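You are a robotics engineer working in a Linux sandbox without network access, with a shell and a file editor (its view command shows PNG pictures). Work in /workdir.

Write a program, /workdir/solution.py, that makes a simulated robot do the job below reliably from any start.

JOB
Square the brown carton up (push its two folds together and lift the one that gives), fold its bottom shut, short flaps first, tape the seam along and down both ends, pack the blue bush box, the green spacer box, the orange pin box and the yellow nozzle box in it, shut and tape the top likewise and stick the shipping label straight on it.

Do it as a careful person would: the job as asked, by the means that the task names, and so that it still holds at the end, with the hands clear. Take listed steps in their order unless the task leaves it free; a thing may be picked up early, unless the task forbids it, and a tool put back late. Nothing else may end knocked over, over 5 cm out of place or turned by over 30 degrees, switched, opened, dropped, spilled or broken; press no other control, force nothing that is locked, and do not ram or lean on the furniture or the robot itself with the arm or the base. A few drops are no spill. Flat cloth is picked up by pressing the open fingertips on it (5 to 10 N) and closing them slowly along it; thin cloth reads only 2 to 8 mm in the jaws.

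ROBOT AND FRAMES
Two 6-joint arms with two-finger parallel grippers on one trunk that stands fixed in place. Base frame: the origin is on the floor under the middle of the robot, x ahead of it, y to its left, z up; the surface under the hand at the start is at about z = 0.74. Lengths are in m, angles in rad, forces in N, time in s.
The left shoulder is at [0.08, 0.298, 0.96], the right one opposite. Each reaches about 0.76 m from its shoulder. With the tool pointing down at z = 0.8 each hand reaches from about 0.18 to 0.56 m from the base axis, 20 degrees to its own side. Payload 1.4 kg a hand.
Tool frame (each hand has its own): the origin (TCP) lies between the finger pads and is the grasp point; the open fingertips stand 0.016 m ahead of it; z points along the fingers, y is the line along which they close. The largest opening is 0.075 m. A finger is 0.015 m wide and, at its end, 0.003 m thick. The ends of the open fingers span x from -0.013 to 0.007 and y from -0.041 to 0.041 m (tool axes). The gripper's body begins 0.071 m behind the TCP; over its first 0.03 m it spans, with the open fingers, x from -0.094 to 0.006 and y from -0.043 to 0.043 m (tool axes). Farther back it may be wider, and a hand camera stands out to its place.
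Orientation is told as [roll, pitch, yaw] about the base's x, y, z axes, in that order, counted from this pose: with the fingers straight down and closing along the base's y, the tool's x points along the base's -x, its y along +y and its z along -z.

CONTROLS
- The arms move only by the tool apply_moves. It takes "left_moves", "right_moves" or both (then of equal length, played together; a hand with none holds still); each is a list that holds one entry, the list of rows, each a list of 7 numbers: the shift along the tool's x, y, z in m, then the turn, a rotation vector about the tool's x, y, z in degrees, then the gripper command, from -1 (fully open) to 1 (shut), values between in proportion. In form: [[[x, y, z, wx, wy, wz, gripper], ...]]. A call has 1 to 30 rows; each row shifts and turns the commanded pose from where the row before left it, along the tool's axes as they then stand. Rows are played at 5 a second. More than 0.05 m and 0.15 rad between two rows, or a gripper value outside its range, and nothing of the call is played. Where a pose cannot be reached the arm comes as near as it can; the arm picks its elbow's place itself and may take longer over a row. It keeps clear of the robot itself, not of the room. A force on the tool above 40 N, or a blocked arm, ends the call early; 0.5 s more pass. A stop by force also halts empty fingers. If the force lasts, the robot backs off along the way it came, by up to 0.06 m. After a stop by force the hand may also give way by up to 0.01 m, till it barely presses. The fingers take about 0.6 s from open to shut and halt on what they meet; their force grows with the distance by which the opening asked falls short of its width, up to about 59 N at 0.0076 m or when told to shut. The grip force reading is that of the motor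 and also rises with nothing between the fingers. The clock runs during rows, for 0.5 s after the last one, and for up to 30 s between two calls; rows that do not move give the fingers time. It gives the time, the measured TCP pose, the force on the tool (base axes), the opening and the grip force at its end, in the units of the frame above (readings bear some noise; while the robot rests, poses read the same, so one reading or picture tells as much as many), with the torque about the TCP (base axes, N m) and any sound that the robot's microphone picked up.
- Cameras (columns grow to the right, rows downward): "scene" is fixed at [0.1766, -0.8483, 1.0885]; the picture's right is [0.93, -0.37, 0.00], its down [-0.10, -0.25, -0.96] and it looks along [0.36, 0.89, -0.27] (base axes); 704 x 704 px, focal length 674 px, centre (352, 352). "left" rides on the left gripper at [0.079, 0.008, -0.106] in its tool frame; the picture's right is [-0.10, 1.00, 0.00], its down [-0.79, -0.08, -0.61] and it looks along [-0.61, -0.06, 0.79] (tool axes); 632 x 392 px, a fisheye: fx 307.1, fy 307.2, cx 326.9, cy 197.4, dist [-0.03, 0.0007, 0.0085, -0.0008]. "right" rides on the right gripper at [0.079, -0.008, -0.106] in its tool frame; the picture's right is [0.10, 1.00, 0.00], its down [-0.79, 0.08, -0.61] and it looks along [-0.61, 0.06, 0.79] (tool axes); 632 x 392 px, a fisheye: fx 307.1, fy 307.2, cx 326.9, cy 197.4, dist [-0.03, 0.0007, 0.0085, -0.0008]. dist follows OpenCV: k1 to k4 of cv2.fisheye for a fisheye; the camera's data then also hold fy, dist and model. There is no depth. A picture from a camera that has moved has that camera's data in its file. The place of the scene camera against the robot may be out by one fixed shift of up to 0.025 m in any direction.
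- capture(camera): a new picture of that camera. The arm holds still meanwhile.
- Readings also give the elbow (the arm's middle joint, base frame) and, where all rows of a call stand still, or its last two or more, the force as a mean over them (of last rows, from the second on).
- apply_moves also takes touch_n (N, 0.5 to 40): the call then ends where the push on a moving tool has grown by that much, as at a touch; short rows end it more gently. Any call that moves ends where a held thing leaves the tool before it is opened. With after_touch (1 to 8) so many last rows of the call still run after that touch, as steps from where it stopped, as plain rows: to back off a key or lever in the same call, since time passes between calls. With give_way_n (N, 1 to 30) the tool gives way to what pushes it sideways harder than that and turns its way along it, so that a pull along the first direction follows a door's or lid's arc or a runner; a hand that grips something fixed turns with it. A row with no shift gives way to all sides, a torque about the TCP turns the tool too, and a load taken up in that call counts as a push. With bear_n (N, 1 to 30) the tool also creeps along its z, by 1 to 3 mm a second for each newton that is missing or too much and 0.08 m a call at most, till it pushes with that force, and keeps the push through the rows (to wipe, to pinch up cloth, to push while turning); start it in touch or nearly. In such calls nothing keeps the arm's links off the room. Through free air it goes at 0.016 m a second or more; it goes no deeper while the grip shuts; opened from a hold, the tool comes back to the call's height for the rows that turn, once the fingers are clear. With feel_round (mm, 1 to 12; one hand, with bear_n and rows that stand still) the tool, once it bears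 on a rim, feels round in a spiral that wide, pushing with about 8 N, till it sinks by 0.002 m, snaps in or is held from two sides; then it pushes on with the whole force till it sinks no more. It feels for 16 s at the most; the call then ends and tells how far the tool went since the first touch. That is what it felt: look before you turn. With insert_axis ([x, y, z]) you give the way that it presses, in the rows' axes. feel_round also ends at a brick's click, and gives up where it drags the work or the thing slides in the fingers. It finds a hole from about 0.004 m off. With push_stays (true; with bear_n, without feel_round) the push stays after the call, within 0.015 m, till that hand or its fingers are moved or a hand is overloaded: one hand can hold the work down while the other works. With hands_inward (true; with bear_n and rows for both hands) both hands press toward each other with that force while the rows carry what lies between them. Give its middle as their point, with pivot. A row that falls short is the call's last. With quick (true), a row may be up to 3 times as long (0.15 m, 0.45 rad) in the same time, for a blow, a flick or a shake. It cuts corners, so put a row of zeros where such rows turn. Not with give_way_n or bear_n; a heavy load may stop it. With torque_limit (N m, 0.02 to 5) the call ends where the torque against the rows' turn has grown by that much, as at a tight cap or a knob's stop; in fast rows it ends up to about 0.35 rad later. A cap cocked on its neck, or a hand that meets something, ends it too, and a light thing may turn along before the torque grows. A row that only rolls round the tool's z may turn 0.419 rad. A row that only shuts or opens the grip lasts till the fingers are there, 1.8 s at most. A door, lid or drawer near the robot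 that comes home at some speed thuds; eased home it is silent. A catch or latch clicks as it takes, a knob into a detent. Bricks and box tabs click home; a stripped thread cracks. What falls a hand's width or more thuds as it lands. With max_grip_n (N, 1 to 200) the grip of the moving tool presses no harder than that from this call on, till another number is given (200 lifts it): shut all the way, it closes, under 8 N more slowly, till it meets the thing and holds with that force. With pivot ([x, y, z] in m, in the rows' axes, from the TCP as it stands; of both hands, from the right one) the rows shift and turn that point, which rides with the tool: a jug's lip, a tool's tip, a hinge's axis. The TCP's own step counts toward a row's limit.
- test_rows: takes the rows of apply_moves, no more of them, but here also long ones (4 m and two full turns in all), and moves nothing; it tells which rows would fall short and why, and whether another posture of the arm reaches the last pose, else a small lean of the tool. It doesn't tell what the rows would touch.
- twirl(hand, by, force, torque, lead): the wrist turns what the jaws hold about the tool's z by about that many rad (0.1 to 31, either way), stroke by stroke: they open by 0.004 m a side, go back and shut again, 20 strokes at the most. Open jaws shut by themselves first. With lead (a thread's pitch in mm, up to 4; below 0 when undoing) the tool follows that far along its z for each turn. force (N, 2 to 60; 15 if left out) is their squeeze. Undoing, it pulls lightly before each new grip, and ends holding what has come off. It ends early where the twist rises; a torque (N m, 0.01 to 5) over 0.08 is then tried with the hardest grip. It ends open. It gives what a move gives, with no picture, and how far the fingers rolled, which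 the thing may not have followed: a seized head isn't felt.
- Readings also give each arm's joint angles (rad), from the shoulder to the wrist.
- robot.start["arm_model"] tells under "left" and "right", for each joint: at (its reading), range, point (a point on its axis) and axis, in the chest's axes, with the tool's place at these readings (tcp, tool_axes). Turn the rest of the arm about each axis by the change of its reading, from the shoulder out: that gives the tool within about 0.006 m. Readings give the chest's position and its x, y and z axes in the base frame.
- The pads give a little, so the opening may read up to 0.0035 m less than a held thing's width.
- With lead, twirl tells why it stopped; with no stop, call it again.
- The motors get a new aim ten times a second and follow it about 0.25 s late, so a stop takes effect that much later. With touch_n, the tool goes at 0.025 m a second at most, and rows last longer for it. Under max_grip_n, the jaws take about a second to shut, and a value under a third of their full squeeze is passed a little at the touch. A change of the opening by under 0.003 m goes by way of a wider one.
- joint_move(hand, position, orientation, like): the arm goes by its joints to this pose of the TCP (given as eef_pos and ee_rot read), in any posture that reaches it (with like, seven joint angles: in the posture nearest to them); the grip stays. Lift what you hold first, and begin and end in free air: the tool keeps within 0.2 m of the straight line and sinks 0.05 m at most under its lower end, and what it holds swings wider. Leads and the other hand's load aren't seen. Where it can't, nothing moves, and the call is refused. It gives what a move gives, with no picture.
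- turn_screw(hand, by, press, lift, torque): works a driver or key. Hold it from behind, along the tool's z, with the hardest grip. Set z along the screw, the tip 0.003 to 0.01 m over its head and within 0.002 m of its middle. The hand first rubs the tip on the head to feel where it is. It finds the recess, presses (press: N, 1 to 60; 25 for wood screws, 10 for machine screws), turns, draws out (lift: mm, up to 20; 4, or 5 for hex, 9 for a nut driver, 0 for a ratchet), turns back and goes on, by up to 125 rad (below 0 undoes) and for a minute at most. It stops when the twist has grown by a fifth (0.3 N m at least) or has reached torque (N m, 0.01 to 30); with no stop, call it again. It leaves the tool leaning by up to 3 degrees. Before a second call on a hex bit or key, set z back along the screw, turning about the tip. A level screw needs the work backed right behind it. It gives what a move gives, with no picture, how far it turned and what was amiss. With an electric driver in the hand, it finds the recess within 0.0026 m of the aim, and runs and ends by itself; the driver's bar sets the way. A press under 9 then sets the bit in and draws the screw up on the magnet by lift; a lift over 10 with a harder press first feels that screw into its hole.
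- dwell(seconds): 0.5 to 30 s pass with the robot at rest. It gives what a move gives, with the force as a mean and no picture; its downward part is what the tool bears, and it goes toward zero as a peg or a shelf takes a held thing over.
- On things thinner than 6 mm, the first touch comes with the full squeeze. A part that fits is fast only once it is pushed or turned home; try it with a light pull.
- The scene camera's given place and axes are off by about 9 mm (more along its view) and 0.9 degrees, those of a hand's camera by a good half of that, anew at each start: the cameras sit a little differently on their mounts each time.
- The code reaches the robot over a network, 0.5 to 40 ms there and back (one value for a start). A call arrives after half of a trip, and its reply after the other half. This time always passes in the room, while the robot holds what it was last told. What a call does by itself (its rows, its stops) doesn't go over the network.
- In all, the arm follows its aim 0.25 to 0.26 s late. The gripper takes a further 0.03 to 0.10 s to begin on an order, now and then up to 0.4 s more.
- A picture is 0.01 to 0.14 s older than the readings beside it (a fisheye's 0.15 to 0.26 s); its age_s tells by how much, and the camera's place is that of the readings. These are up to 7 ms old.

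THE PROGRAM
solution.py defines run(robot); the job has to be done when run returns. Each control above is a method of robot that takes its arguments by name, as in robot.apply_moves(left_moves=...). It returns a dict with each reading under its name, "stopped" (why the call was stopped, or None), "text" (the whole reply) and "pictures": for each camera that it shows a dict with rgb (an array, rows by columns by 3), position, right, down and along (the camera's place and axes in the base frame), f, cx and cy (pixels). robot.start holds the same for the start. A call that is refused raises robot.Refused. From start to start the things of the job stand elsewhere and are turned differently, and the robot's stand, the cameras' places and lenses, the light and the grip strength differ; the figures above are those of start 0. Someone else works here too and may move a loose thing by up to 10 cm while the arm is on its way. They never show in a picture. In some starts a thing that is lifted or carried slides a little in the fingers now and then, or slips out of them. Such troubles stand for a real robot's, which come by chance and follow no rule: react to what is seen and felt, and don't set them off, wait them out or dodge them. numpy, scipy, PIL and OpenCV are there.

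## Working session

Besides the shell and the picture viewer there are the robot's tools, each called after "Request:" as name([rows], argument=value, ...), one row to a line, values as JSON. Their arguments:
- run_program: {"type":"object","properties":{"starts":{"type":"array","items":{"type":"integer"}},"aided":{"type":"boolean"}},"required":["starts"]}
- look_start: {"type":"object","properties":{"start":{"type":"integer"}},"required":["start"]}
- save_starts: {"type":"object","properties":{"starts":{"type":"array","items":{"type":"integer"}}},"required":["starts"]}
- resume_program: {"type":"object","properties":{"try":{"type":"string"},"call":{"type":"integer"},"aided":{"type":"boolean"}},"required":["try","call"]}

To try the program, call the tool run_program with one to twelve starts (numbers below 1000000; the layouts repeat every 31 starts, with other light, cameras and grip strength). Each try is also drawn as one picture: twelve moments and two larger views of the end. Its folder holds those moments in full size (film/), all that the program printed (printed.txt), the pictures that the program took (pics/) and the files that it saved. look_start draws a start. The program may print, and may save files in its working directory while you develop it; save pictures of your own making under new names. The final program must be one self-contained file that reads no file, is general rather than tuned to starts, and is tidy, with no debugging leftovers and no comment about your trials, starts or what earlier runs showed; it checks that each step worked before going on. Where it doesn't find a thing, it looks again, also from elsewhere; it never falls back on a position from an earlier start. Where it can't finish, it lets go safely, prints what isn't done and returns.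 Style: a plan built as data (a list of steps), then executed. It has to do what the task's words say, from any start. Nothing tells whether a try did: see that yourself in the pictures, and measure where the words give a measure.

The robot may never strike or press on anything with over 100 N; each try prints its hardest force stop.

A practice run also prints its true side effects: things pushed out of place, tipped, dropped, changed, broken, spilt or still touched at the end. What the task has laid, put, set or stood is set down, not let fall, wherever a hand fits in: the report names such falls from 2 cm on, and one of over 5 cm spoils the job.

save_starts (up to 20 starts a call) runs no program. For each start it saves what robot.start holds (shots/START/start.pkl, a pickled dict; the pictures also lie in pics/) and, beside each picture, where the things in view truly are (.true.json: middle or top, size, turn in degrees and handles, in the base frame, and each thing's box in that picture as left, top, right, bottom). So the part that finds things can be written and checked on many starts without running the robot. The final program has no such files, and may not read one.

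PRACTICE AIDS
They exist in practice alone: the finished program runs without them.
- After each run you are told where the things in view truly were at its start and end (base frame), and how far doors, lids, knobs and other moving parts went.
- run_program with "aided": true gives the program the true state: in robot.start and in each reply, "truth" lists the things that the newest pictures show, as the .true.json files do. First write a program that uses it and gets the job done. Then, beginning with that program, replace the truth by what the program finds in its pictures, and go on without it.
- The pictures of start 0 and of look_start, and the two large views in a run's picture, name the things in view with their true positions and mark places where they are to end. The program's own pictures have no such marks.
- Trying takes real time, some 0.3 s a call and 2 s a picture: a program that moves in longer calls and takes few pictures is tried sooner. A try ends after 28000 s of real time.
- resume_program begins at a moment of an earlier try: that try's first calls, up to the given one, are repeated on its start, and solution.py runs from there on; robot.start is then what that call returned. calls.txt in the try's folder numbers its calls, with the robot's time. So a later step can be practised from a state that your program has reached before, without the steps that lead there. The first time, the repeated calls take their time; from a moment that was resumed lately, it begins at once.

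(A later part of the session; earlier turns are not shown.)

```bash
cd /workdir; cat src/e_poses.py src/l_pack.py src/m_label.py src/z_plan.py
```

```text
CRADLE_GAP, WIDE_CRADLE = 0.014, 0.026
CLAMP_GAPS = {"left": 0.0, "right": 0.06}
# Slant, pitch and the share of the carton's roll that the hand follows. Under about 50 degrees of slant the
# slippery finger touches in place of its pad.
CLAMP_STYLES = {"left": [(62, pitch, share) for share in (0, 0.25, 0.5, -0.25) for pitch in (30, 45, 60, 15, 75, 0)],
                "right": list(product((62, 70), (70, 80, 60, 90, 50, 100, 40, 30), (1,)))}


def cradle_gap(hand, angle):
    return CRADLE_GAP if angle < 30 else {"left": 0.002, "right": 0.032}[hand]


def cradle(hand, tube, angle=0.0, off=0.0, up=0.0):
    """The slightly open fingers round a fold of the lying carton, whose end walls stand at `angle`.

    With the inner finger resting on the flat carton, the outer one's tip is level with the fold's hinge,
    where a push opens it best. `tube` is the middle of the wall on the table."""
    if hand == "left":
        tilt = np.interp(angle, (0, 4, 22, 45), (18, 26, 40, 32))
        tip = vec(0, LONG / 2 + 0.006 * (angle >= 30), 0.003)
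    else:
        tilt, depth = np.interp(angle, (0, 4, 30), (17, 25, 38)), np.interp(angle, (22, 60, 90), (0, 0.004, 0.012))
        slope, beyond = max(angle, 90 - tilt), np.interp(angle, (22, 45), (0, BOARD))
        fold = vec(0, -LONG / 2, BOARD) + turn(EX, -max(angle, 2)) @ vec(0, -SHORT, -beyond)
        tip = fold + vec(0, depth * cos(slope) / sin(slope), -depth)
    axes = turn(EX, -SIDE[hand] * tilt) @ hanging(0, 3 + 14 * sin(min(angle, 90)) * (hand == "right"))
    return tube @ fingertip(tip + vec(0, SIDE[hand] * off, up), axes, SIDE[hand] * cradle_gap(hand, angle) / 2)


def clamp(hand, middle, half, pitch, slant):
    """The fingertips' edge on a wall `half` beside `middle`, turned by `pitch` about the line between the hands."""
    inward, ahead = -SIDE[hand] * EY, vec(sin(pitch), 0, -cos(pitch))
    axes = tool_axes(sin(slant) * inward + cos(slant) * ahead, np.cross(ahead, inward))
    return middle @ fingertip(-half * inward - 0.007 * axes[:, 0], axes)


def watching(hand, target, place):
    """The pose at `place` from which the hand's camera sees the target clear of the fingers, and how poorly."""
    def rated(lean, tilt):
        pose = Pose(place, turn(EZ, out) @ turn(EY, -tilt) @ hanging(aside, lean))
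        x, y, along = pose.inv() @ target - CAMERA
        return pose, abs(0.34 + np.arctan2(x, along)) + 0.5 * np.arctan2(y, along) ** 2 + 0.004 * tilt

    out = bearing(hand, place)
    aside = np.clip(wrap(np.degrees(np.arctan2(*(target - place)[1::-1])) - out), -88, 88)
    choices = sorted((rated(lean, tilt) for lean in range(-20, 80, 5) for tilt in (0, 15, 30, 45)), key=lambda choice: choice[1])
    return next((choice for choice in choices if joint_room(hand, choice[0]) > 0.12), (choices[0][0], np.inf))


def box_grips(size, ways):
    """For each (lean, roll, skew, shift) and either end: its cost, the pose that takes a box and how it then sits."""
    grips = []
    for (lean, roll, skew, shift), end in product(ways, (0, 180)):
        tip = vec(shift + 0.01 * sin(lean), 0, max(0.013, size[2] - 0.02) + 0.006 * sin(lean) ** 2)
        take = fingertip(tip + 0.01 * abs(sin(roll)) * EZ, turn(EZ, skew) @ turn(EX, roll) @ hanging(0, lean))
        cost = abs(lean - 30) / 20 + (roll / 12) ** 2 + (skew / 15) ** 2 + (shift / 0.015) ** 2
        grips.append((cost, placed(0, 0, end, 0) @ take, fingertip(tip, hanging(0, lean))))
    return sorted(grips, key=lambda grip: grip[0])


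PACKING_WAYS = tuple(product((22, 32, 40, 47), (0, -10, 10, -18, 18), (0, -18, 18), (0, 0.012)))
ANY_WAYS = tuple(product((-10, 5, 22, 35, 45, 52, 57), (0, -10, 10, -20, 20), (0, -20, 20), (0, 0.012, -0.014, -0.026)))


def backed_off(pose, distance):
    """The pose drawn back and up within the plane between the fingers."""
    up = unit(EZ - pose.R[:, 1] * pose.R[2, 1])
    return pose.moved(distance * unit(up - pose.R[:, 2]))


FLOOR = TABLE + 0.008
# Side and box underneath: two stacks in the far half leave room to crease the near flap inward.
STACKS = {"blue": (-1, None), "green": (1, None), "orange": (-1, "blue"), "yellow": (1, "green")}


def way_into_carton(bench, name, hold):
    """The hand's way down to the box's place in the carton, leaning over as far as its reach demands."""
    side, below = STACKS[name]
    carton, tip = bench.standing, hold @ TIP
    place = placed(*(carton @ vec(0.066, 0.035 * side, 0))[:2], carton.yaw, FLOOR + (bench.sizes[below][2] if below else 0))
    way = []
    for lift in np.linspace(carton.p[2] + FLAP + 0.04 - place.p[2], 0, 6):
        poses = [place @ fingertip(tip + lift * EZ, turn(EX, 5 * side) @ turn(EY, -more) @ hold.R) for more in range(0, 40, 2)]
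        way.append(first_in_reach("left", poses, 0.11))
    return way


def is_inside(job, name):
    """Look down into the carton: whether the box's colour shows within its opening."""
    carton = job.bench.standing
    job.travel("left", watching("left", carton @ vec(0.03, 0, -0.06), carton @ vec(-0.03, 0.01, 0.15))[0], OPENING)
    view, = job.sight.look("left")
    opening = view.paint([carton @ rectangle(*box_area((LONG, SHORT)))])
    return np.sum(opening & view.mask(name) & ~view.hidden) > 150


def pack(job, name):
    bench = job.bench
    for _ in range(8):
        job.travel("right", watching("right", bench.standing.p, bench.standing @ vec(0, -0.2, 0.18))[0], OPENING)
        grasp = next(bench.grasps("left", name, bench.boxes[name], PACKING_WAYS, bench.obstacles(name)), None)
        if not grasp:
            if not shift_a_box(job, [name]) and not shift_a_box(job, list(bench.boxes)):
                break
        elif take_box(job, "left", name, grasp):
            job.travel("left", way_into_carton(bench, name, grasp[2])[0])
            if holds_box(job, "left", name):
                find_carton(job, free=("right",))
            set_box(job, "left", name, way_into_carton(bench, name, grasp[2]))
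            last_held = job.arms.pose("left").p
            if is_inside(job, name):
                return
            find_fallen(job, "left", name, grasp[0].p, last_held)
    raise Failed(f"the {name} box cannot be packed")


LABEL_BITE, LABEL_GAP = 0.012, 0.03
LABEL_FREE = LABEL[1] - LABEL[0] - LABEL_BITE
LABEL_SPOT = Pose((0, -0.042, 2 * BOARD - 0.001))


def label_grip(roll, skew, across):
    """The fingers on the label's free end, in the label's axes; their pads bend it without twisting it."""
    return fingertip(vec(LABEL[0] + LABEL_BITE, across, 0), turn(EY, 22 + 0.1 * abs(skew)) @ hanging(skew, 90) @ turn(EZ, roll))


def peeling(label, grip):
    """The hand's way to the label, and up and back with it."""
    return [label @ grip.moved(vec(x, 0, z))
            for x, z in ((-0.04, 0.014), (-0.02, 0.004), (0, 0.003), (0.004, 0.03), (0.02, 0.07), (0.02, 0.11), (-0.03, 0.12))]


def laying(spot, grip):
    """The hand's way down with the label, whose far edge comes to rest first."""
    return [spot @ grip.moved(vec(LABEL_FREE * (1 - cos(angle)), 0, LABEL_FREE * sin(angle) + above))
            for angle, above in ((42, 0.025), (42, 0), (30, 0), (18, 0), (4, 0))]


def on_label(spot, along, across=0.0, above=0.0):
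    return spot @ fingertip(vec(along, across, above), hanging(90, 10))


def lookout(carton):
    return watching("right", carton @ LABEL_SPOT.p, carton @ vec(0.09, -0.15, 0.15))[0]


def lying_label(job, views, guess, leeway):
    """Where a flat label lies, its height within about `leeway` of the guess; None where there is none."""
    shape = Shape(lambda v: placed(*v) @ rectangle(*LABEL), [("white", quads(0, 1))],
                  (*guess.p[:2], guess.yaw, guess.p[2]), (*LOOSE, leeway))
    job.sight.fit(views, [shape], (20, 10, 5, 3))
    return placed(*shape.values) if shape.agreement > 0.6 else None


def label_slip(job, views, grip):
    """How the label, which droops from the left hand, has slid out and turned about the fingertips."""
    def slid(v):
        return placed(*v[:3], 0).moved(grip @ TIP) @ Pose(-(grip @ TIP))

    def build(v):
        slopes = np.array([(cos(angle), 0, -sin(angle)) for angle in vec(0.2, 0.75, 1, 1.1) * v[3]])
        spine = np.cumsum(np.vstack([LABEL[0] * EX, slopes * LABEL[1] / 2]), axis=0)
        return grip.inv() @ slid(v) @ np.vstack([spine + y * EY for y in LABEL[2:]])

    faces = [(i, i + 1, i + 6, i + 5) for i in range(4)]
    shape = Shape(build, [("white", faces)], (0, 0, 0, 30), (0.008, 0.008, 10, 10), "left")
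    job.sight.fit(views, [shape], (25, 12, 6, 3))
    return slid(shape.values * (1, 0, 1, 1)) if shape.agreement > 0.45 and shape.doubt[2] < 1.5 else Pose()


def choose_label_grip(bench, carton):
    """The margin and the grip with which the left hand can peel the label off and lay it on a carton that stands there."""
    others = bench.obstacles("label", "carton")

    def room(grip):
        ways = ((peeling(bench.feeder.moved(FEEDER[5] * EZ), grip), LABEL_GAP, others + [standing_block(carton, 0, 2 * HALF_SHUT)]),
                (laying(carton @ LABEL_SPOT, grip), 0.0, others))
        return min(margin("left", pose, gap, obstacles) for way, gap, obstacles in ways for pose in way)

    grips = (label_grip(roll, skew, across - 0.0004 * skew) for across in (0, 0.012, -0.012)
             for skew in (0, -15, 15, -30, 30, -45, 45, -60) for roll in (90, -90) if abs(across - 0.0004 * skew) < 0.026)
    return first_good(((room(grip), grip) for grip in grips), 0.015)


def drag_carton(job, goal):
    """Slide the shut carton along with the right hand's fingertips pressed on its top."""
    arms, bench = job.arms, job.bench
    touch = fingertip(2 * BOARD * EZ, hanging(35, 8))
    job.travel("right", (bench.standing @ touch).moved(0.07 * EZ), OPENING)
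    find_carton(job, SHUT)
    start = bench.standing
    arms.go("right", (start @ touch).moved(0.02 * EZ))
    met = start.inv() @ arms.bear("right", start @ touch, -10 * EZ)
    pull = 4 * (goal.p - start.p) / max(start.apart(goal)[0], 0.04) - 10 * EZ
    arms.go("right", *(loaded("right", start.toward(goal, share) @ met, pull) for share in np.linspace(0, 1, 6)),
            loaded("right", goal @ met, -5 * EZ), goal @ met, (goal @ met).moved(0.11 * EZ), speed=0.07, spin=25)
    bench.stand(goal, SHUT)
    find_carton(job, SHUT)


def clear_way_to_label(job):
    """Slide the carton aside, if the left hand needs its room to get at the label."""
    bench = job.bench
    places = [placed(bench.work.p[0], bench.work.p[1] - shift, bench.work.yaw - angle, bench.standing.p[2])
              for angle in (0, 16, 32) for shift in (0.06, 0.1, 0.13, 0.16)]
    for _ in range(3):
        now = choose_label_grip(bench, bench.standing)[0]
        if now > 0.01:
            return
        free = (p for p in places if min(thing.clearance(standing_block(p).rim()) for thing in bench.fixtures()) > 0.03)
        room, goal = first_good(((choose_label_grip(bench, place.moved(0.025 * EY))[0], place) for place in free), 0.015)
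        if room < now + 0.004:
            return
        drag_carton(job, goal)


def take_label(job):
    """Pinch the label's free end and peel it off the feeder; returns how it sits in the left hand."""
    arms, bench = job.arms, job.bench
    for _ in range(5):
        job.go_and_see("left", bench.feeder.p + FEEDER[5] * EZ, 0.26)
        bench.feeder = job.find("feeder", "left", bench.feeder)
        clear_way_to_label(job)
        job.travel("right", lookout(bench.standing).moved(-0.08 * EY), OPENING)
        label, grip = bench.feeder.moved(FEEDER[5] * EZ), choose_label_grip(bench, bench.standing)[1]
        job.travel("left", peeling(label, grip)[-1], LABEL_GAP)
        views = job.sight.look("left")
        shape = feeder_shape((*label.p[:2], label.yaw))
        job.sight.fit(views, [shape])
        if shape.agreement < 0.25 or shape.place.apart(bench.feeder)[0] > 0.02:
            continue
        way = peeling(lying_label(job, views, label, 0.006) or label, grip)
        arms.go("left", way[0], speed=0.12)
        arms.play([{"left": way[1]}, {"left": way[2]}, {"left_gap": 0.0, "rows": 5}], speed=0.06)
        if arms.width("left") < 0.002:
            arms.go("left", *way[3:], speed=0.05)
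            if evidence(job.sight.look("left"), "dark", label @ level_grid((-0.02, 0.05, -0.033, 0.033), 0)).mean() > -0.1:
                return grip
        arms.play([{"left_gap": LABEL_GAP, "rows": 3}, {"left": way[0]}], speed=0.06)
    raise Failed("the label cannot be taken")


def stick_label(job):
    """Lay the label along one top flap, hold it down while the left hand lets go, and press it on all over."""
    arms, bench = job.arms, job.bench
    grip = take_label(job)
    job.travel("left", laying(bench.standing @ LABEL_SPOT, grip)[0].moved(0.02 * EZ))
    arms.play([{"left": laying(bench.standing @ LABEL_SPOT, grip)[0], "right": lookout(bench.standing)}], speed=0.1)
    views = job.sight.look("right", "scene")
    find_carton(job, SHUT, views=views, free=("right",))
    spot = bench.standing @ LABEL_SPOT
    way = laying(spot, label_slip(job, views, grip).inv() @ grip)
    arms.go("left", *way, speed=0.05)
    arms.go("right", on_label(spot, 0.045, 0, 0.03), gap=0.0)
    met = arms.bear("right", on_label(spot, 0.045), -7 * EZ)
    spot = spot.moved(met.p - on_label(spot, 0.045).p)

    def dab(*at):
        return [on_label(spot, *at, 0.012), *[loaded("right", on_label(spot, *at), -9 * EZ)] * 3, on_label(spot, *at, 0.012)]

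    arms.go("right", dab(0.045)[-1], *dab(0.02)[:-1], speed=0.08)
    arms.play([{"left_gap": 0.012, "rows": 3}, {"left": way[-1].moved(spot.R @ vec(-0.03, 0, 0.003)), "speed": 0.03},
               {"left": way[-1].moved(spot.R @ vec(-0.06, 0.04, 0.06))}])
    job.travel("left", resting("left"), OPENING)
    arms.play([{"right": dab(0.02)[-1]}, {"right_gap": 0.049, "rows": 3}])
    arms.go("right", *(pose for at in product((0.02, 0, -0.02), (0, -0.026, 0.026)) for pose in dab(*at)), speed=0.08)
    arms.go("right", lookout(bench.standing), gap=OPENING)
    views = job.sight.look("right", "scene")
    find_carton(job, SHUT, views=views)
    label = lying_label(job, views, bench.standing @ LABEL_SPOT, 0.002)
    if not label or abs(wrap(label.yaw - bench.standing.yaw)) > 5:
        raise Failed("the label does not lie straight on the carton")


def stand_clear(job):
    """Put down what is still held, and take both hands out of the way."""
    arms, bench = job.arms, job.bench
    if bench.gun_home and not bench.gun and holds_gun(job):
        lay_gun(job, *bench.gun_taken)
    for h in HANDS:
        if job.loads[h] is not None and not job.has_lost(h):
            arms.go(h, arms.aim(h).moved((TABLE + 0.03 - arms.aim(h).p[2]) * EZ), touch_n=10)
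        job.loads[h] = None
        arms.play([{h + "_gap": min(OPENING, arms.width(h) + 0.015), "rows": 3}])
        job.travel(h, resting(h), OPENING)


PLAN = [
    ("look the table over", survey),
    ("make room for the carton", make_room),
    ("square the carton up", square_up),
    ("stand it bottom up", stand_bottom_up),
    ("bring it to the working place", steer),
    ("fold the bottom shut", fold_flaps),
    ("tape the bottom", tape_seam),
    ("turn the carton over", turn_over),
    ("bring it to the working place again", steer),
    ("pack the blue bush box", pack, "blue"),
    ("pack the green spacer box", pack, "green"),
    ("pack the orange pin box", pack, "orange"),
    ("pack the yellow nozzle box", pack, "yellow"),
    ("fold the top shut", fold_flaps),
    ("tape the top", tape_seam),
    ("put the tape gun back", return_gun),
    ("stick the label on", stick_label),
    ("take the hands clear", stand_clear),
]


def run(robot):
    job = Job(robot)
    for number, (_, step, *details) in enumerate(PLAN):
        try:
            step(job, *details)
        except (Failed, robot.Refused) as trouble:
            print(f"Stopped: {trouble}.")
            print("Not done: " + "; ".join(title for title, *_ in PLAN[number:]) + ".")
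            with suppress(Failed, robot.Refused):
                stand_clear(job)
            return
    print("Done.")
```

```bash
cd /workdir; cat dev.py h.py lg.sh ph.sh ed.py build.sh; ls runs | tail -40
```

```text
import glob, os, sys, time, pickle, traceback, shutil
SRC=os.environ.get('SRC','/workdir/src')
_text=''
for _f in sorted(glob.glob(SRC+'/*.py')):
    _t=open(_f).read(); _text+=_t; exec(compile(_t, _f, 'exec'))
del run
np.set_printoptions(precision=3,suppress=True,linewidth=170)
mm=lambda v:'['+' '.join('%d'%round(1000*x) for x in np.ravel(v))+']'
rd=lambda v:'['+' '.join('%d'%round(x) for x in np.ravel(v))+']'
def draw(im,v,pts,col=(0,255,0),s=1,closed=False,pose=None):
    pts=np.array(pts,float)
    if closed: pts=np.vstack([pts,pts[:1]])
    P=np.vstack([np.linspace(a,b,12) for a,b in zip(pts[:-1],pts[1:])])
    uv=(v.project(P,pose)+.5)*s-.5
    cv2.polylines(im,[np.round(np.clip(uv,-5000,5000)*8).astype(np.int32)],False,col,1,cv2.LINE_AA,3)
def canvas(v,s=1): return cv2.resize(np.ascontiguousarray(v.rgb[...,::-1]),None,fx=s,fy=s,interpolation=cv2.INTER_CUBIC)
def overlay(v,shapes,s=1):
    im=canvas(v,s); h=cv2.resize(v.hidden.astype(np.uint8),im.shape[1::-1])>0; im[h]=im[h]*.7
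    for sh in shapes:
        if sh.carrier and not len(sh.values) and sh.carrier!=v.name: continue
        C=sh.build(sh.values); C=v.tools[sh.carrier]@C if sh.carrier else C
        for c,F in sh.parts:
            for f in F: draw(im,v,C[list(f)],s=s,closed=True)
    return im
class Proxy:
    def __init__(s,robot): s.robot,s.start,s.Refused,s.n,s.t=robot,robot.start,robot.Refused,0,robot.start['t']; s.T={}; s.now={}; s.job=None; s.note(robot.start); s.log=open('log.txt','w',1)
    def note(s,r):
        s.t=r.get('t',s.t)
        if r.get('truth'): s.now={x['name']:x for x in r['truth']}; s.T.update(s.now)
    def __getattr__(s,name):
        def call(**k):
            r=getattr(s.robot,name)(**k); s.n+=1; s.note(r)
            who=[f for f in traceback.extract_stack()[:-1] if '/src' in f.filename and 'a_motion' not in f.filename and 'c_fit' not in f.filename or f.filename.endswith('solution.py')]
            o='#%d t%.0f %s'%(s.n,s.t,'>'.join('%s:%d'%(f.name,f.lineno) for f in who[-2:]))
            if name=='capture': r['pictures'][k['camera']]['call']=s.n; s.log.write(o+' '+k['camera']+'\n'); return r
            notes=[l[:130] for l in r['text'].split('\n') if not l.startswith(('left_','right_','t:','chest','stops so')) and 'joints allow' not in l]
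            if [x for x in notes if x not in('heard: rip','heard: snap') and 'as much as was asked' not in x]: s.notes=getattr(s,'__dict__').get('notes',0)+1; s.notes<5 and print('  NOTE',o,' '.join(notes).replace('approached as far as the arm can','').replace('; the commanded pose is now the measured one','')[:120])
            for h in HANDS:
                if h+'_moves' in k: o+=' |%s %s F%s w%.1f'%(h[0],mm(r[h+'_eef_pos']),rd(r[h+'_contact_force']),1000*r[h+'_gripper_width'])
            s.log.write(o+' '+carton_text(s.now)+' '.join(notes)+'\n')
            return r
        return call
def carton_text(T):
    o=''
    for n,x in T.items():
        if n=='brown carton inside': o+='in%s y%s '%(mm(x['top']),x['yaw'])
        elif n=='brown carton': o+='c%s t%s '%(mm(x['centre']),x['tilt'])
    return o+' '.join('%s=%.0f'%(''.join(w[0] for w in n.split()[2:]),x['now']) for n,x in sorted(T.items()) if 'now' in x and (abs(x['now'])>2 or 'right wall' in n) and 'left wall' not in n and 'back wall' not in n)
R=None; DRAWN={}
_view=Sight.view
def view(self,name,picture):
    v=_view(self,name,picture); v.call=picture.get('call',0)
    if R:
        pickle.dump(dict(name=name,pic=picture,T=R.now,last={k:x for k,x in self.arms.last.items() if k not in('pictures','truth')},errors=self.errors,white=self.white),open('v%03d.pkl'%v.call,'wb'))
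        DRAWN[v.call]=(v,{})
    return v
Sight.view=view
_fit=Sight.fit
def fit(self,views,shapes,*a,**k):
    _fit(self,views,shapes,*a,**k)
    if R:
        for v in views:
            for sh in shapes: DRAWN.setdefault(v.call,(v,{}))[1][str(sh.parts)[:40]+str(sh.carrier)]=sh
        if max(sh.agreement for sh in shapes)>.3: R.log.write('   fit '+' '.join('%s %s %s a%.2f n%d'%(sh.parts[0][0],mm(sh.values[:2]),np.round(sh.values[2:],3 if sh.carrier else 0).tolist(),sh.agreement,sh.sought) for sh in shapes if len(sh.values))+'\n')
Sight.fit=fit
def flush():
    for c,(v,sh) in DRAWN.items(): cv2.imwrite('o%03d_%s.png'%(c,v.name),overlay(v,sh.values()))
    DRAWN.clear()
def save(job,i):
    a=job.arms; r,l=a.robot,a.last; a.robot=None; a.last={k:x for k,x in l.items() if k not in('pictures','truth')}
    pickle.dump((job,i,R.n,R.T),open('state_%02d_%d_%.1f.pk'%(i,R.n,R.t),'wb')); a.robot,a.last=r,l
def begin(robot,state=None):
    global R
    R=Proxy(robot); i=0; open('src.txt','w').write(_text)
    if robot.start['t']>1:
        best=None
        for f in sorted(glob.glob('/workdir/runs/*/state_*.pk')):
            if abs(float(f.split('_')[-1][:-3])-robot.start['t'])<8:
                x=pickle.load(open(f,'rb')); e=sum(np.abs(vec(*x[0].arms.last[h+'_eef_pos'])-robot.start[h+'_eef_pos']).sum() for h in HANDS)+.002*abs(float(f.split('_')[-1][:-3])-robot.start['t'])
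                if best is None or e<=best[0]: best=(e,f,x)
        job,i,R.n,T=best[2]; R.T={**T,**R.T}; print('from',best[1][14:],'%.4f'%best[0]); job.arms.robot=R; job.arms.last=robot.start
    else: job=Job(R)
    R.job=job; return job,i
def harness(robot,last=99,after=None):
    job,i=begin(robot)
    try:
        for i in range(i,min(last+1,len(PLAN))):
            title,step,*a=PLAN[i]; R.log.write('== %d %s\n'%(i,title)); step(job,*a); flush()
            job.arms.last=R.dwell(seconds=.5); save(job,i+1); print('%d#%d'%(i,R.n),end=' ')
        if after: after(job,R)
        if last==99: lab(job,'DONE')
    except Failed as e: print('FAILED',i,'#%d'%R.n,e)
    except Exception: print(traceback.format_exc()[-900:])
    flush()
def report(job,name):
    B=job.bench
    if name=='survey': return 'edge %.2f end %.2f bin%s sq%s %d w%s'%(B.edge,B.end,mm(B.bin.p[:2]),mm(B.squaring.p[:2]),round(B.squaring.yaw),mm(B.work.p[:2]))
    return carton_text(R.now) if name!='make_room' else ''
def state(run,i):
    return pickle.load(open(glob.glob('/workdir/runs/%s*/state_%02d_*'%(run,i))[0],'rb'))
def loadview(f):
    d=pickle.load(open(f,'rb'))
    class X: start=dict(d['last'],pictures={})
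    S=Sight(Arms(X)); S.white=d['white']; S.errors=d['errors']; S.arms.offsets={h:S.errors[S.SLOTS[h]][:6] for h in HANDS}
    return S.view(d['name'],d['pic']),S,d['T']
def show(job,tag='',frame=None,hands=HANDS,at=TIP):
    A=job.arms; F=frame or Pose(); o='%s #%d'%(tag,R.n)
    for h in hands:
        m=A.pose(h); p=at[h] if isinstance(at,dict) else at
        o+=' |%s %s r%s F%s'%(h[0],mm(F.inv()@(m@p)),rd(F.R.T@np.degrees(rotvec(m.R@A.aim(h).R.T))),rd(F.R.T@A.force(h)))
    print(o,carton_text(R.now))
def mark(job,i):
    job.arms.last=R.dwell(seconds=.5); save(job,i); print('mark #%d'%R.n)
def snap(job,*cams): job.sight.look(*(cams or ['scene'])); flush()
def ang(n):
    v=[x['now'] for k,x in R.now.items() if k.endswith(n)]
    return v[0] if v else None
FINE={}
_play=Arms.play
def play(self,legs,**k):
    names=[f.name for f in traceback.extract_stack()]
    hit=[n for n in names if n in FINE]
    if not hit or 'swing' in names: return _play(self,legs,**k)
    for leg in legs:
        r=_play(self,[leg],**k)
        if FINE[hit[-1]]: snap(R.job,*FINE[hit[-1]].split())
        if r: return r
Arms.play=play
_begin=begin
def begin(robot):
    job,i=_begin(robot)
    vars(job.bench).setdefault('flaps',OPEN)
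    if job.bench.edge and not getattr(job.bench,'roll',None): job.bench.roll=placed(job.bench.edge+.14,job.bench.gun_home.p[1]-.16,0)
    for k,v in vars(Bench()).items(): vars(job.bench).setdefault(k,v)
    return job,i
def true_gun(A,gr):
    x=[x for x in A.last['truth'] if 'gun' in x['name']][0]; G=A.pose('right')@gr.inv()
    def mk(v): return Pose(G.p+v[:3],Rotation.from_rotvec(v[3:]).as_matrix()@G.R)
    def f(v):
        g=mk(v); r=[(g@vec(.0934,.017,0)-x['centre'])/.0003,[(np.degrees(np.arccos(g.R[2,2]))-x['tilt'])/.3,wrap(g.yaw-x['yaw'])/.3*min(1,3*np.hypot(*g.R[:2,0]))],v[:3]/.01,v[3:]/.03]
        if 'handles' in x: r.append((g.p-x['handles'][0])/.0003)
        return np.concatenate(r)
    return mk(least_squares(f,np.zeros(6)).x)
def gs(job,t=''):
    A=job.arms; K=job.bench.standing; gr=TAPING_GRIP
    f=lambda g:'%s s%.0f h%.0f t%.0f'%(mm(g@ROLLER),np.degrees(np.arcsin(g.R[2,2])),np.degrees(np.arcsin(g.R[0,2])),np.degrees(np.arctan2(g.R[0,0],-g.R[2,0])))
    try: tr=f(K.inv()@true_gun(A,gr))
    except Exception: tr='?'
    c=R.now.get('brown carton')
    o='%s r%s true%s c%s %s'%(t,mm(K.inv()@A.pose('right')@gr.inv()@ROLLER),tr,mm(K.inv()@vec(*c['centre'])) if c else '',A.heard)
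    q=arm_posture('right',A.pose('right'))[0]; J=twists('right',q); P=A.pose('right'); g=P@gr.inv()
    tau=STIFFNESS*(arm_posture('right',A.aim('right'))[0]-q)-J@np.r_[GUN_WEIGHT,np.cross(g@GUN_MIDDLE-P.p,GUN_WEIGHT)]
    M=J[:,:3]+np.cross(J[:,3:],g@ROLLER-P.p); w=vec(1,1,1,8,8,8)[:,None]; o+=' E'+rd(K.R.T@np.linalg.lstsq(M*w,tau*w[:,0],rcond=None)[0])
    open('gun.txt','a').write(o+'\n')
def trace_gun():
    _go=Arms.go
    def go(self,hand,*a,**k):
        r=_go(self,hand,*a,**k)
        if 'roll_tape' in [f.name for f in traceback.extract_stack()]: gs(R.job,str(R.n))
        return r
    Arms.go=go
_tc=tape_contrast
def tape_contrast(*a):
    r=_tc(*a)
    if R: R.log.write(('%.2f'%r if r is not None else '-')+(' ' if a[2] is not SEAM[-1][0] else ' contrast\n'))
    return r
def lab(job,t=''):
    x=R.now.get('shipping label'); K=job.bench.standing
    print(t,R.n,x and '%s %s %s y%.1f t%s %s'%(mm(x['centre']),mm(K.inv()@vec(*x['centre'])),mm(x['size']),wrap(x['yaw']+90-K.yaw,180),x['tilt'],x['foot_top_z']),'tip',mm(K.inv()@job.arms.pose('left')@TIP),'w%.1f'%(1000*job.arms.width('left')),job.arms.heard)
import sys; sys.path.insert(0,'/workdir')
from dev import *
def run(robot): harness(robot)
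#!/bin/bash
# lg.sh [from] [to] : compact log of latest run (RUN= prefix)
d=$(ls -d /workdir/runs/* | tail -1); [ -n "$RUN" ] && d=$(ls -d /workdir/runs/$RUN*|head -1)
awk -v a=${1:-0} -v b=${2:-9999} '/^#/{n=substr($1,2)+0} n>=a && n<=b' $d/log.txt | grep -v " left$\| right$\| scene$" | grep -v "${SKIP:-XXXX}" | sed -E 's/ t[0-9]+ [a-z_<>]+:[0-9]+>/ /; s/\.0([], ])/\1/g; s/, / /g; s/w0 //g; s/ [a-z]bf=90//g; s/ [a-z_]*:([0-9]+) / :\1 /' | cut -c1-${W:-170}
#!/bin/bash
# ph.sh RUN from to : phases
grep -E "^#" /workdir/runs/$1/log.txt | grep -v " left$\| right$\| scene$" | awk -v A=$2 -v B=$3 '{n=substr($1,2)+0; if(n>=A&&n<=B){k=$3; sub(/:[0-9]+$/,"",k); if(k!=p){printf "%s %s; ", $1,k}; p=k}}'; echo
def sub(f,a,b,n=1):
    import glob
    p=glob.glob('/workdir/src/'+f+'*')[0] if len(f)==1 else f; s=open(p).read()
    assert s.count(a)>=1,('missing',a[:60]); assert n!=1 or s.count(a)==1,('several',a[:60])
    open(p,'w').write(s.replace(a,b))
def cut(f,a,b,new):
    import glob
    p=glob.glob('/workdir/src/'+f+'*')[0] if len(f)==1 else f; s=open(p).read()
    i=s.index(a); j=s.index(b,i+1) if b else len(s)
    open(p,'w').write(s[:i]+new+s[j:])
#!/bin/bash
cd /workdir; cat src/*.py > final.py; python3 -m py_compile final.py && cp final.py solution.py; wc solution.py
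097_start22
097_start3
097_start5
097_start55
097_start7
098_start18
098_start19
098_start20
098_start22
098_start23
098_start25
098_start26
098_start27
098_start28
098_start29
098_start30
098_start55
099_start0
100_start0
100_start1
100_start13
100_start18
100_start2
100_start3
100_start4
100_start55
101_start124
101_start125
102_start1
102_start126
102_start127
102_start128
102_start129
102_start130
102_start137
102_start138
102_start139
102_start142
102_start145
102_start148
```

```bash
cd /workdir; cat src/i_carton.py
```

```text
OPEN, SHUT = (0, 0, 0, 0), (90, 90, 90, 90)
SPRING_BACK = 50
SPRUNG = (*product((0, SPRING_BACK), (0,), repeat=2), (75, SPRING_BACK) * 2)
# The hand's lean and the fingertip's spot on the flat carton. The pads grip it up to about 35 degrees of lean.
SLIDING_STYLES = tuple(product((10, 20, 28, 34, 40), ((-0.02, 0.12), (-0.03, 0.17), (-0.09, 0.17))))
# How the carton rests: its turn, the height of its middle and the angles of its two sets of flaps.
ON_ITS_SIDE = (np.column_stack([EY, -EZ, -EX]), HALF_SHORT - 0.001, OPEN, OPEN)
CROSSWISE = (turn(EZ, -90), HALF_TUBE, OPEN, OPEN)
BOTTOM_UP = (np.eye(3), HALF_TUBE, SHUT, OPEN)
ON_ITS_END = (turn(EY, 90), HALF_LONG, SHUT, OPEN)
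UPRIGHT = (np.eye(3), HALF_SHUT, OPEN, SHUT)


def first_good(rated, enough):
    """Of (rating, choice) pairs the first that is rated well enough, else the best."""
    best = (-np.inf, None)
    for pair in rated:
        best = pair if pair[0] > best[0] else best
        if best[0] >= enough:
            break
    return best


def best_of(hand, choices, track, obstacles=(), gap=0.0, enough=0.03):
    """The margin and the first choice whose track leaves the hand enough of it, else the one that leaves most."""
    best = (-np.inf, None)
    for choice in choices:
        room, poses = np.inf, track(choice)
        for pose in poses[-1:] + poses[:-1]:
            room = min(room, margin(hand, pose, gap, obstacles))
            if room <= best[0]:
                break
        else:
            best = (room, choice)
        if best[0] >= enough:
            break
    return best


def look_round(job, target, step_back, free=HANDS):
    """Pictures from all cameras, after the free hands have stepped back so many times."""
    for h in free * (step_back > 0):
        job.go_and_see(h, target, 0.36, elsewhere=step_back > 1)
    return job.sight.look(*HANDS, "scene")


def fit_half_open(job, views):
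    near = job.bench.flat
    shapes = [flat_shape((*(near @ (y * EY))[:2], near.yaw), wall, 15) for wall in (10, 25, 45, 70) for y in (-0.05, 0, 0.05)]
    for shape in shapes:
        job.sight.fit(views, [shape], (40, 20, 10, 5, 3))
    return max(shapes, key=lambda shape: shape.agreement)


def find_flat(job):
    """Find the carton that lies flat, or has sunk back from half open."""
    bench = job.bench
    for step_back in range(3):
        views = look_round(job, bench.flat.p, step_back)
        shape = job.spot("flat", views, None if step_back else bench.flat)
        if not shape or shape.agreement < 0.7:
            shape = max(filter(None, (shape, fit_half_open(job, views))), key=lambda shape: shape.agreement)
        job.sight.fit(views, [shape], (5, 3))
        if shape.agreement > 0.55 and np.all(shape.doubt[:3] < (0.003, 0.003, 1)):
            bench.flat, bench.wall, bench.carton = shape.place, shape.values[3] * (shape.values[3] > 4), block_round(shape)
            return job.sight.heed(views)
    raise Failed("the flat carton is not to be seen")


def fit_carton(job, views, guess, *form, **spreads):
    """The carton's shape in the views; tries further guesses where the first one does not fit."""
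    shifts = [(r * cos(a), r * sin(a), 0) for r in (0.045, 0.09) for a in range(0, 360, 60)]
    best = None
    for change in [(0, 0, 0), (0, 0, 20), (0, 0, -20)] + shifts:
        shape = carton_shape(vec(*guess.p[:2], guess.yaw) + change, *form, **spreads)
        job.sight.fit(views, [shape], (40, 20, 10, 5, 3))
        if best is None or shape.agreement > best.agreement:
            best = shape
        if best.agreement > 0.7:
            break
    return best


def locate_carton(job, target, fit, step_back=0, free=HANDS, views=None):
    """The shape that `fit` finds in pictures of the target; None where it never fits well."""
    for step_back in range(step_back, 3):
        if step_back or not views:
            views = look_round(job, target, step_back, free)
        shape = fit(views)
        if shape.agreement > 0.5 and np.all(shape.doubt[:3] < (0.003, 0.003, 1.5)):
            job.bench.carton = block_round(shape)
            return shape
    return None


def find_carton(job, *guesses, **looking):
    """Find the standing carton and the angles of its upper flaps, which are expected as last seen or as in one of the guesses."""
    bench = job.bench
    lower, height = (SHUT, HALF_SHUT) if bench.bottom_down else (OPEN, HALF_TUBE)

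    def with_flaps(views, angles):
        spread = 5 if angles is SHUT else np.where(np.abs(angles) < 12, 5, 20)
        return fit_carton(job, views, bench.standing, np.eye(3), height, angles, lower, bench.shear, 8.0, spread)

    def fit(views):
        shapes = (with_flaps(views, angles) for angles in guesses or [bench.flaps])
        return first_good(((shape.agreement, shape) for shape in shapes), 0.65 if SHUT in guesses else 1)[1]

    shape = locate_carton(job, vec(*bench.standing.p[:2], TABLE + height + 0.02), fit, **looking)
    if not shape:
        raise Failed("the carton does not stand as it should")
    bench.standing, bench.shear, bench.flaps = shape.place.moved((height + HINGE) * EZ), shape.values[3], shape.values[4:8]


def find_resting(job, guess, form, **looking):
    shear = {"shear_spread": 20} if form[2] is OPEN else {}
    return locate_carton(job, vec(*guess.p[:2], TABLE + form[1] + 0.02), lambda views: fit_carton(job, views, guess, *form, **shear),
                         **looking)


def slide_flat(job):
    """With a fingertip of each hand on it, slide the flat carton to where both can reach its folds."""
    arms, bench = job.arms, job.bench
    goal = flat_of(bench.squaring)

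    def on_flat(hand, place, style, z=0.01):
        lean, (x, y) = style
        return place @ fingertip(vec(x, y * SIDE[hand], z), hanging(bearing(hand, goal.p) - goal.toward(bench.flat, 0.5).yaw, lean))

    for _ in range(5):
        start = bench.flat
        if bench.wall or np.all(np.less(start.apart(goal), (0.02, 0.09))):
            return
        styles = {h: best_of(h, SLIDING_STYLES, lambda style: [on_flat(h, p, style, z) for p, z in ((start, 0.05), (goal, 0.01))],
                             bench.fixtures(), enough=0.015)[1] for h in HANDS}
        job.travel_both({h: on_flat(h, start, styles[h], 0.07) for h in HANDS}, 0.0)
        find_flat(job)
        if start.apart(bench.flat)[0] < 0.02:
            way = [bench.flat.toward(goal, share) for share in np.linspace(0, 1, 6)]
            arms.play([{h: on_flat(h, way[0], styles[h]) for h in HANDS}]
                      + [{h: loaded(h, on_flat(h, place, styles[h], 0.007), -4 * EZ) for h in HANDS} for place in way[:1] + way]
                      + [{h: on_flat(h, goal, styles[h], z) for h in HANDS} for z in (0.01, 0.09)], speed=0.09)
            bench.flat = goal
            find_flat(job)
    raise Failed("the flat carton does not slide to its place")


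def squeezing(tube, angle, force, off=-0.004, up=0.0, **pace):
    """The leg in which both hands push the folds together with the walls at `angle`.

    The left one also bears down, so that it does not slide up the rising wall."""
    pushes = {"left": -force * vec(0, 1, np.interp(angle, (7, 14, 32, 43, 55), (0.15, 0.45, 0.65, 0.6, 0))),
              "right": force * turn(EX, -0.42 * angle) @ EY}
    leg = {h: loaded(h, cradle(h, tube, angle, off, up), tube.R @ pushes[h]) for h in HANDS}
    return {**leg, **{h + "_gap": cradle_gap(h, angle) for h in HANDS}, **pace}


def pop_open(job, force):
    """Push the folds together and lift the one that gives; tells whether it has given."""
    arms, wall = job.arms, job.bench.wall
    leg = partial(squeezing, tube_of(job.bench.flat))
    stages = ((4, 11, -0.004, 2), (7, force, -0.004, 3), (14, force - 1, -0.004, 3), (22, force - 3, -0.004, 3),
              (32, force - 6, -0.002, 4), (43, 9, 0, 1), (55, 6, 0, 1))
    stopped = arms.play([{**leg(wall, 0, 0.007, -0.004), "left_gap": WIDE_CRADLE, "right_gap": WIDE_CRADLE},
                         leg(wall, 0, up=-0.004, rows=4), leg(wall, 6, up=-0.003, rows=2)]
                        + [leg(angle, push, off, rows=rows) for angle, push, off, rows in stages if angle > wall], speed=0.08)
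    span = np.linalg.norm(arms.pose("left") @ TIP - arms.pose("right") @ (TIP - arms.width("right") / 2 * EY))
    return not stopped and span < 0.385 and sum(arms.lag(h, arms.aim(h)) for h in HANDS) > 0.014


def raise_walls(job, tube):
    """Bring the walls upright, and the carton along to where the left hand has room to clamp it; returns that place."""
    def room(place):
        middle = place.moved(0.11 * EZ)
        return best_of("left", (30, 45, 60), lambda pitch: [clamp("left", middle, HALF_LONG + 0.025, pitch, 62)], obstacles)[0]

    arms, obstacles = job.arms, job.bench.obstacles("carton")
    places = [tube @ Pose(-shift * EY) for shift in np.linspace(0, 0.06, 5)]
    goal = first_good(((room(place), place) for place in places), 0.012)[1]
    for stage in ((60, 6, 0.002), (70, 5, 0.002), (80, 4, 0.002), (88, 2, 0.002)):
        # The left fingertip may have ridden up the wall, where it would jam if it were forced down.
        ridden = (arms.pose("left") @ TIP)[2] - TABLE - 0.004
        if arms.play([{**squeezing(tube, *stage), "left": squeezing(tube, *stage, ridden)["left"]}], speed=0.06):
            return None
    along = [{"left": cradle("left", tube, 90, 0.006, 0.03)},
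             {"left": cradle("left", goal, 90, -0.012, 0.03), "right": cradle("right", goal, 88, 0.002)}]
    away = [{"left": cradle("left", goal, 90, off, up)} for off, up in ((0.006, 0.035), (0.012, 0.06), (0.05, 0.14))]
    if arms.play(along + away, speed=0.1):
        return None
    job.bench.flat, job.bench.carton = flat_of(goal), Block(goal, (-HALF_TUBE, HALF_TUBE, -HALF_LONG, HALF_LONG, 0, 2 * HALF_SHORT))
    return goal


def lay_flat(job):
    """Let the walls down again and take the hands off."""
    leg = partial(squeezing, tube_of(job.bench.flat))
    job.arms.play([leg(32, 0, 0.004), leg(14, 0, 0), leg(0, 0, 0.004, 0.003)], speed=0.08)
    job.arms.play([{h: job.arms.pose(h).moved(0.07 * EZ) for h in HANDS}], speed=0.08)


def fold_past_square(job, tube):
    """Fold the opened carton well past square, so that it springs back no further than that; returns its shape."""
    job.travel("left", resting("left"))
    over = [{"right": loaded("right", cradle("right", tube, angle), -3 * EZ)} for angle in (100, 112, 124, 132, 140)]
    back = [{"right": cradle("right", tube, *way)} for way in ((125,), (110,), (95,), (82, 0.008, 0.01), (72, 0.02, 0.06))]
    job.arms.play(over + [{**over[-1], "rows": 20}] + back, speed=0.1)
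    return find_resting(job, tube, ON_ITS_SIDE, step_back=1)


def square_again(job, shape):
    """Fold the lying carton past square once more."""
    angle = 90 - shape.values[3]
    tube = shape.place @ Pose(HALF_SHORT * cos(angle) * EY)
    job.travel("right", cradle("right", tube, angle, 0.02, 0.05), cradle_gap("right", angle))
    job.arms.go("right", cradle("right", tube, angle, 0.004), *(cradle("right", tube, a) for a in np.linspace(angle, 90, 3)), speed=0.08)
    return fold_past_square(job, tube)


def square_up(job):
    bench = job.bench
    for force in (18, 18, 20, 23, 26, 20):
        slide_flat(job)
        job.travel_both({h: cradle(h, tube_of(bench.flat), bench.wall, 0.007, 0.05) for h in HANDS}, WIDE_CRADLE)
        planned = bench.flat
        find_flat(job)
        if planned.apart(bench.flat)[0] > 0.02:
            continue
        tube = pop_open(job, force) and raise_walls(job, tube_of(bench.flat))
        if not tube:
            lay_flat(job)
        elif fold_past_square(job, tube):
            bench.flat = None
            return
        find_flat(job)
    raise Failed("the carton does not open")


def rolling(shape, start, end, obstacles):
    """The margin left and the hands' poses as they close in on the carton, roll it a quarter turn and leave it."""
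    corners = start.inv() @ shape.build(shape.values)
    half = HALF_LONG if np.ptp(corners[:, 1]) > HALF_LONG + HALF_SHORT else HALF_SHORT
    way = [(start, 0, 0.022), (start, 0, 0)]
    for share in np.linspace(0, 1, 7):
        place = start.toward(end, share)
        place.p[2] = TABLE + 0.018 - np.min(corners @ turn(EY, 90 * share)[2])
        way.append((place, 90 * share, 0))
    way += [(end, 90, 0), (end, 90, 0.022)]

    def track(hand, style):
        slant, pitch, share = style
        return [clamp(hand, place, half + off, pitch - share * rolled, slant) for place, rolled, off in way]

    best = {h: best_of(h, CLAMP_STYLES[h], partial(track, h), obstacles, CLAMP_GAPS[h], 0.015) for h in HANDS}
    return min(room for room, _ in best.values()), (end, {h: track(h, best[h][1]) for h in HANDS})


def roll(arms, tracks, force):
    """Clamp the carton, closing in further by what the hands found missing, and lead them along their tracks."""
    def across(leg):
        return leg["right"] @ TIP - leg["left"] @ TIP

    def clamping(leg, deeper=0.0, **pace):
        inward = {h: SIDE[h] * unit(across(leg)) for h in HANDS}
        return {**{h: loaded(h, leg[h].moved(deeper * inward[h]), force * inward[h]) for h in HANDS}, **pace}

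    free = [dict(zip(tracks, poses)) for poses in zip(*tracks.values())]
    arms.play([free[1], clamping(free[1], rows=3)], speed=0.1)
    missing = np.linalg.norm(across(free[1])) - np.linalg.norm(across({h: arms.pose(h) for h in HANDS}))
    held = partial(clamping, deeper=np.clip(missing / 2, 0, 0.008))
    if arms.play([held(free[1], rows=2), *map(held, free[2:-2]), held(free[-2], speed=0.04), *free[-2:]], speed=0.1, spin=25):
        apart = 0.025 * unit(arms.pose("left").p - arms.pose("right").p)
        arms.play([{h: arms.pose(h).moved(SIDE[h] * apart) for h in HANDS}], speed=0.03)


def landing_places(bench, goal):
    nearest = min(0, max(bench.edge + 0.1 - goal.p[0], -0.04))
    return [goal.moved(vec(x, y, 0)).turned(EZ, yaw) for x in (0, nearest) for y in (0, -0.035, -0.07) for yaw in (0, 10, -10)]


def tip_over(job, before, after, grip, goal):
    """Roll the carton a quarter turn away, about the left hand's fingertips, and set it down near the goal.

    `grip` is where the hands clamp it, from its middle. Returns its shape."""
    bench = job.bench
    obstacles, shape = bench.obstacles("carton"), find_resting(job, bench.carton.pose, before)

    def gripped(shape):
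        return shape.place @ Pose(grip + vec(0, -grip[2] * sin(shape.values[3]) * (before is ON_ITS_SIDE), before[1]))

    for attempt in range(6):
        if shape and before is ON_ITS_SIDE and shape.values[3] > 7:
            shape = square_again(job, shape)
        if not shape:
            break
        start = gripped(shape)
        ends = (place @ Pose(turn(EY, 90) @ grip + after[1] * EZ) for place in landing_places(bench, goal))
        end, tracks = first_good((rolling(shape, start, end, obstacles) for end in ends), 0.011)[1]
        job.travel_both({h: tracks[h][0] for h in HANDS}, CLAMP_GAPS)
        shape = find_resting(job, shape.place, before)
        if shape and np.all(np.less(start.apart(gripped(shape)), (0.01, 0.05))):
            roll(job.arms, {h: [gripped(shape) @ start.inv() @ pose if i < 3 else pose for i, pose in enumerate(tracks[h])]
                            for h in HANDS}, min(8 + attempt, 11))
            place = end @ Pose(-turn(EY, 90) @ grip - after[1] * EZ)
            bench.carton = block_round(carton_shape((*place.p[:2], place.yaw), *after))
            views = look_round(job, end.p, 1)
            fits = [fit_carton(job, views, place, *form, shear_spread=20) for form in (after, before)]
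            turned = fits[0].agreement > fits[1].agreement
            shape = find_resting(job, place, after if turned else before, views=views)
            if shape and turned:
                return shape
    raise Failed("the carton cannot be turned")


def stand_bottom_up(job):
    bench = job.bench
    goal = placed(bench.work.p[0] + 0.01, (bench.carton.pose.p[1] + bench.work.p[1]) / 2, -12)
    shape = tip_over(job, ON_ITS_SIDE, CROSSWISE, 0.02 * EZ, goal)
    bench.stand(shape.place.turned(EZ, -90).moved((HALF_TUBE + HINGE) * EZ), OPEN)


def turn_over(job):
    """Roll the carton onto its far end, and on from there onto its taped bottom."""
    bench, (x, y, _) = job.bench, job.bench.work.p
    tip_over(job, BOTTOM_UP, ON_ITS_END, 0.005 * EZ, placed(x + 0.025, y, -22))
    shape = tip_over(job, ON_ITS_END, UPRIGHT, -0.025 * EX, placed(x, y, -25))
    bench.bottom_down = True
    bench.stand(shape.place.moved((HALF_SHUT + HINGE) * EZ), OPEN)
```

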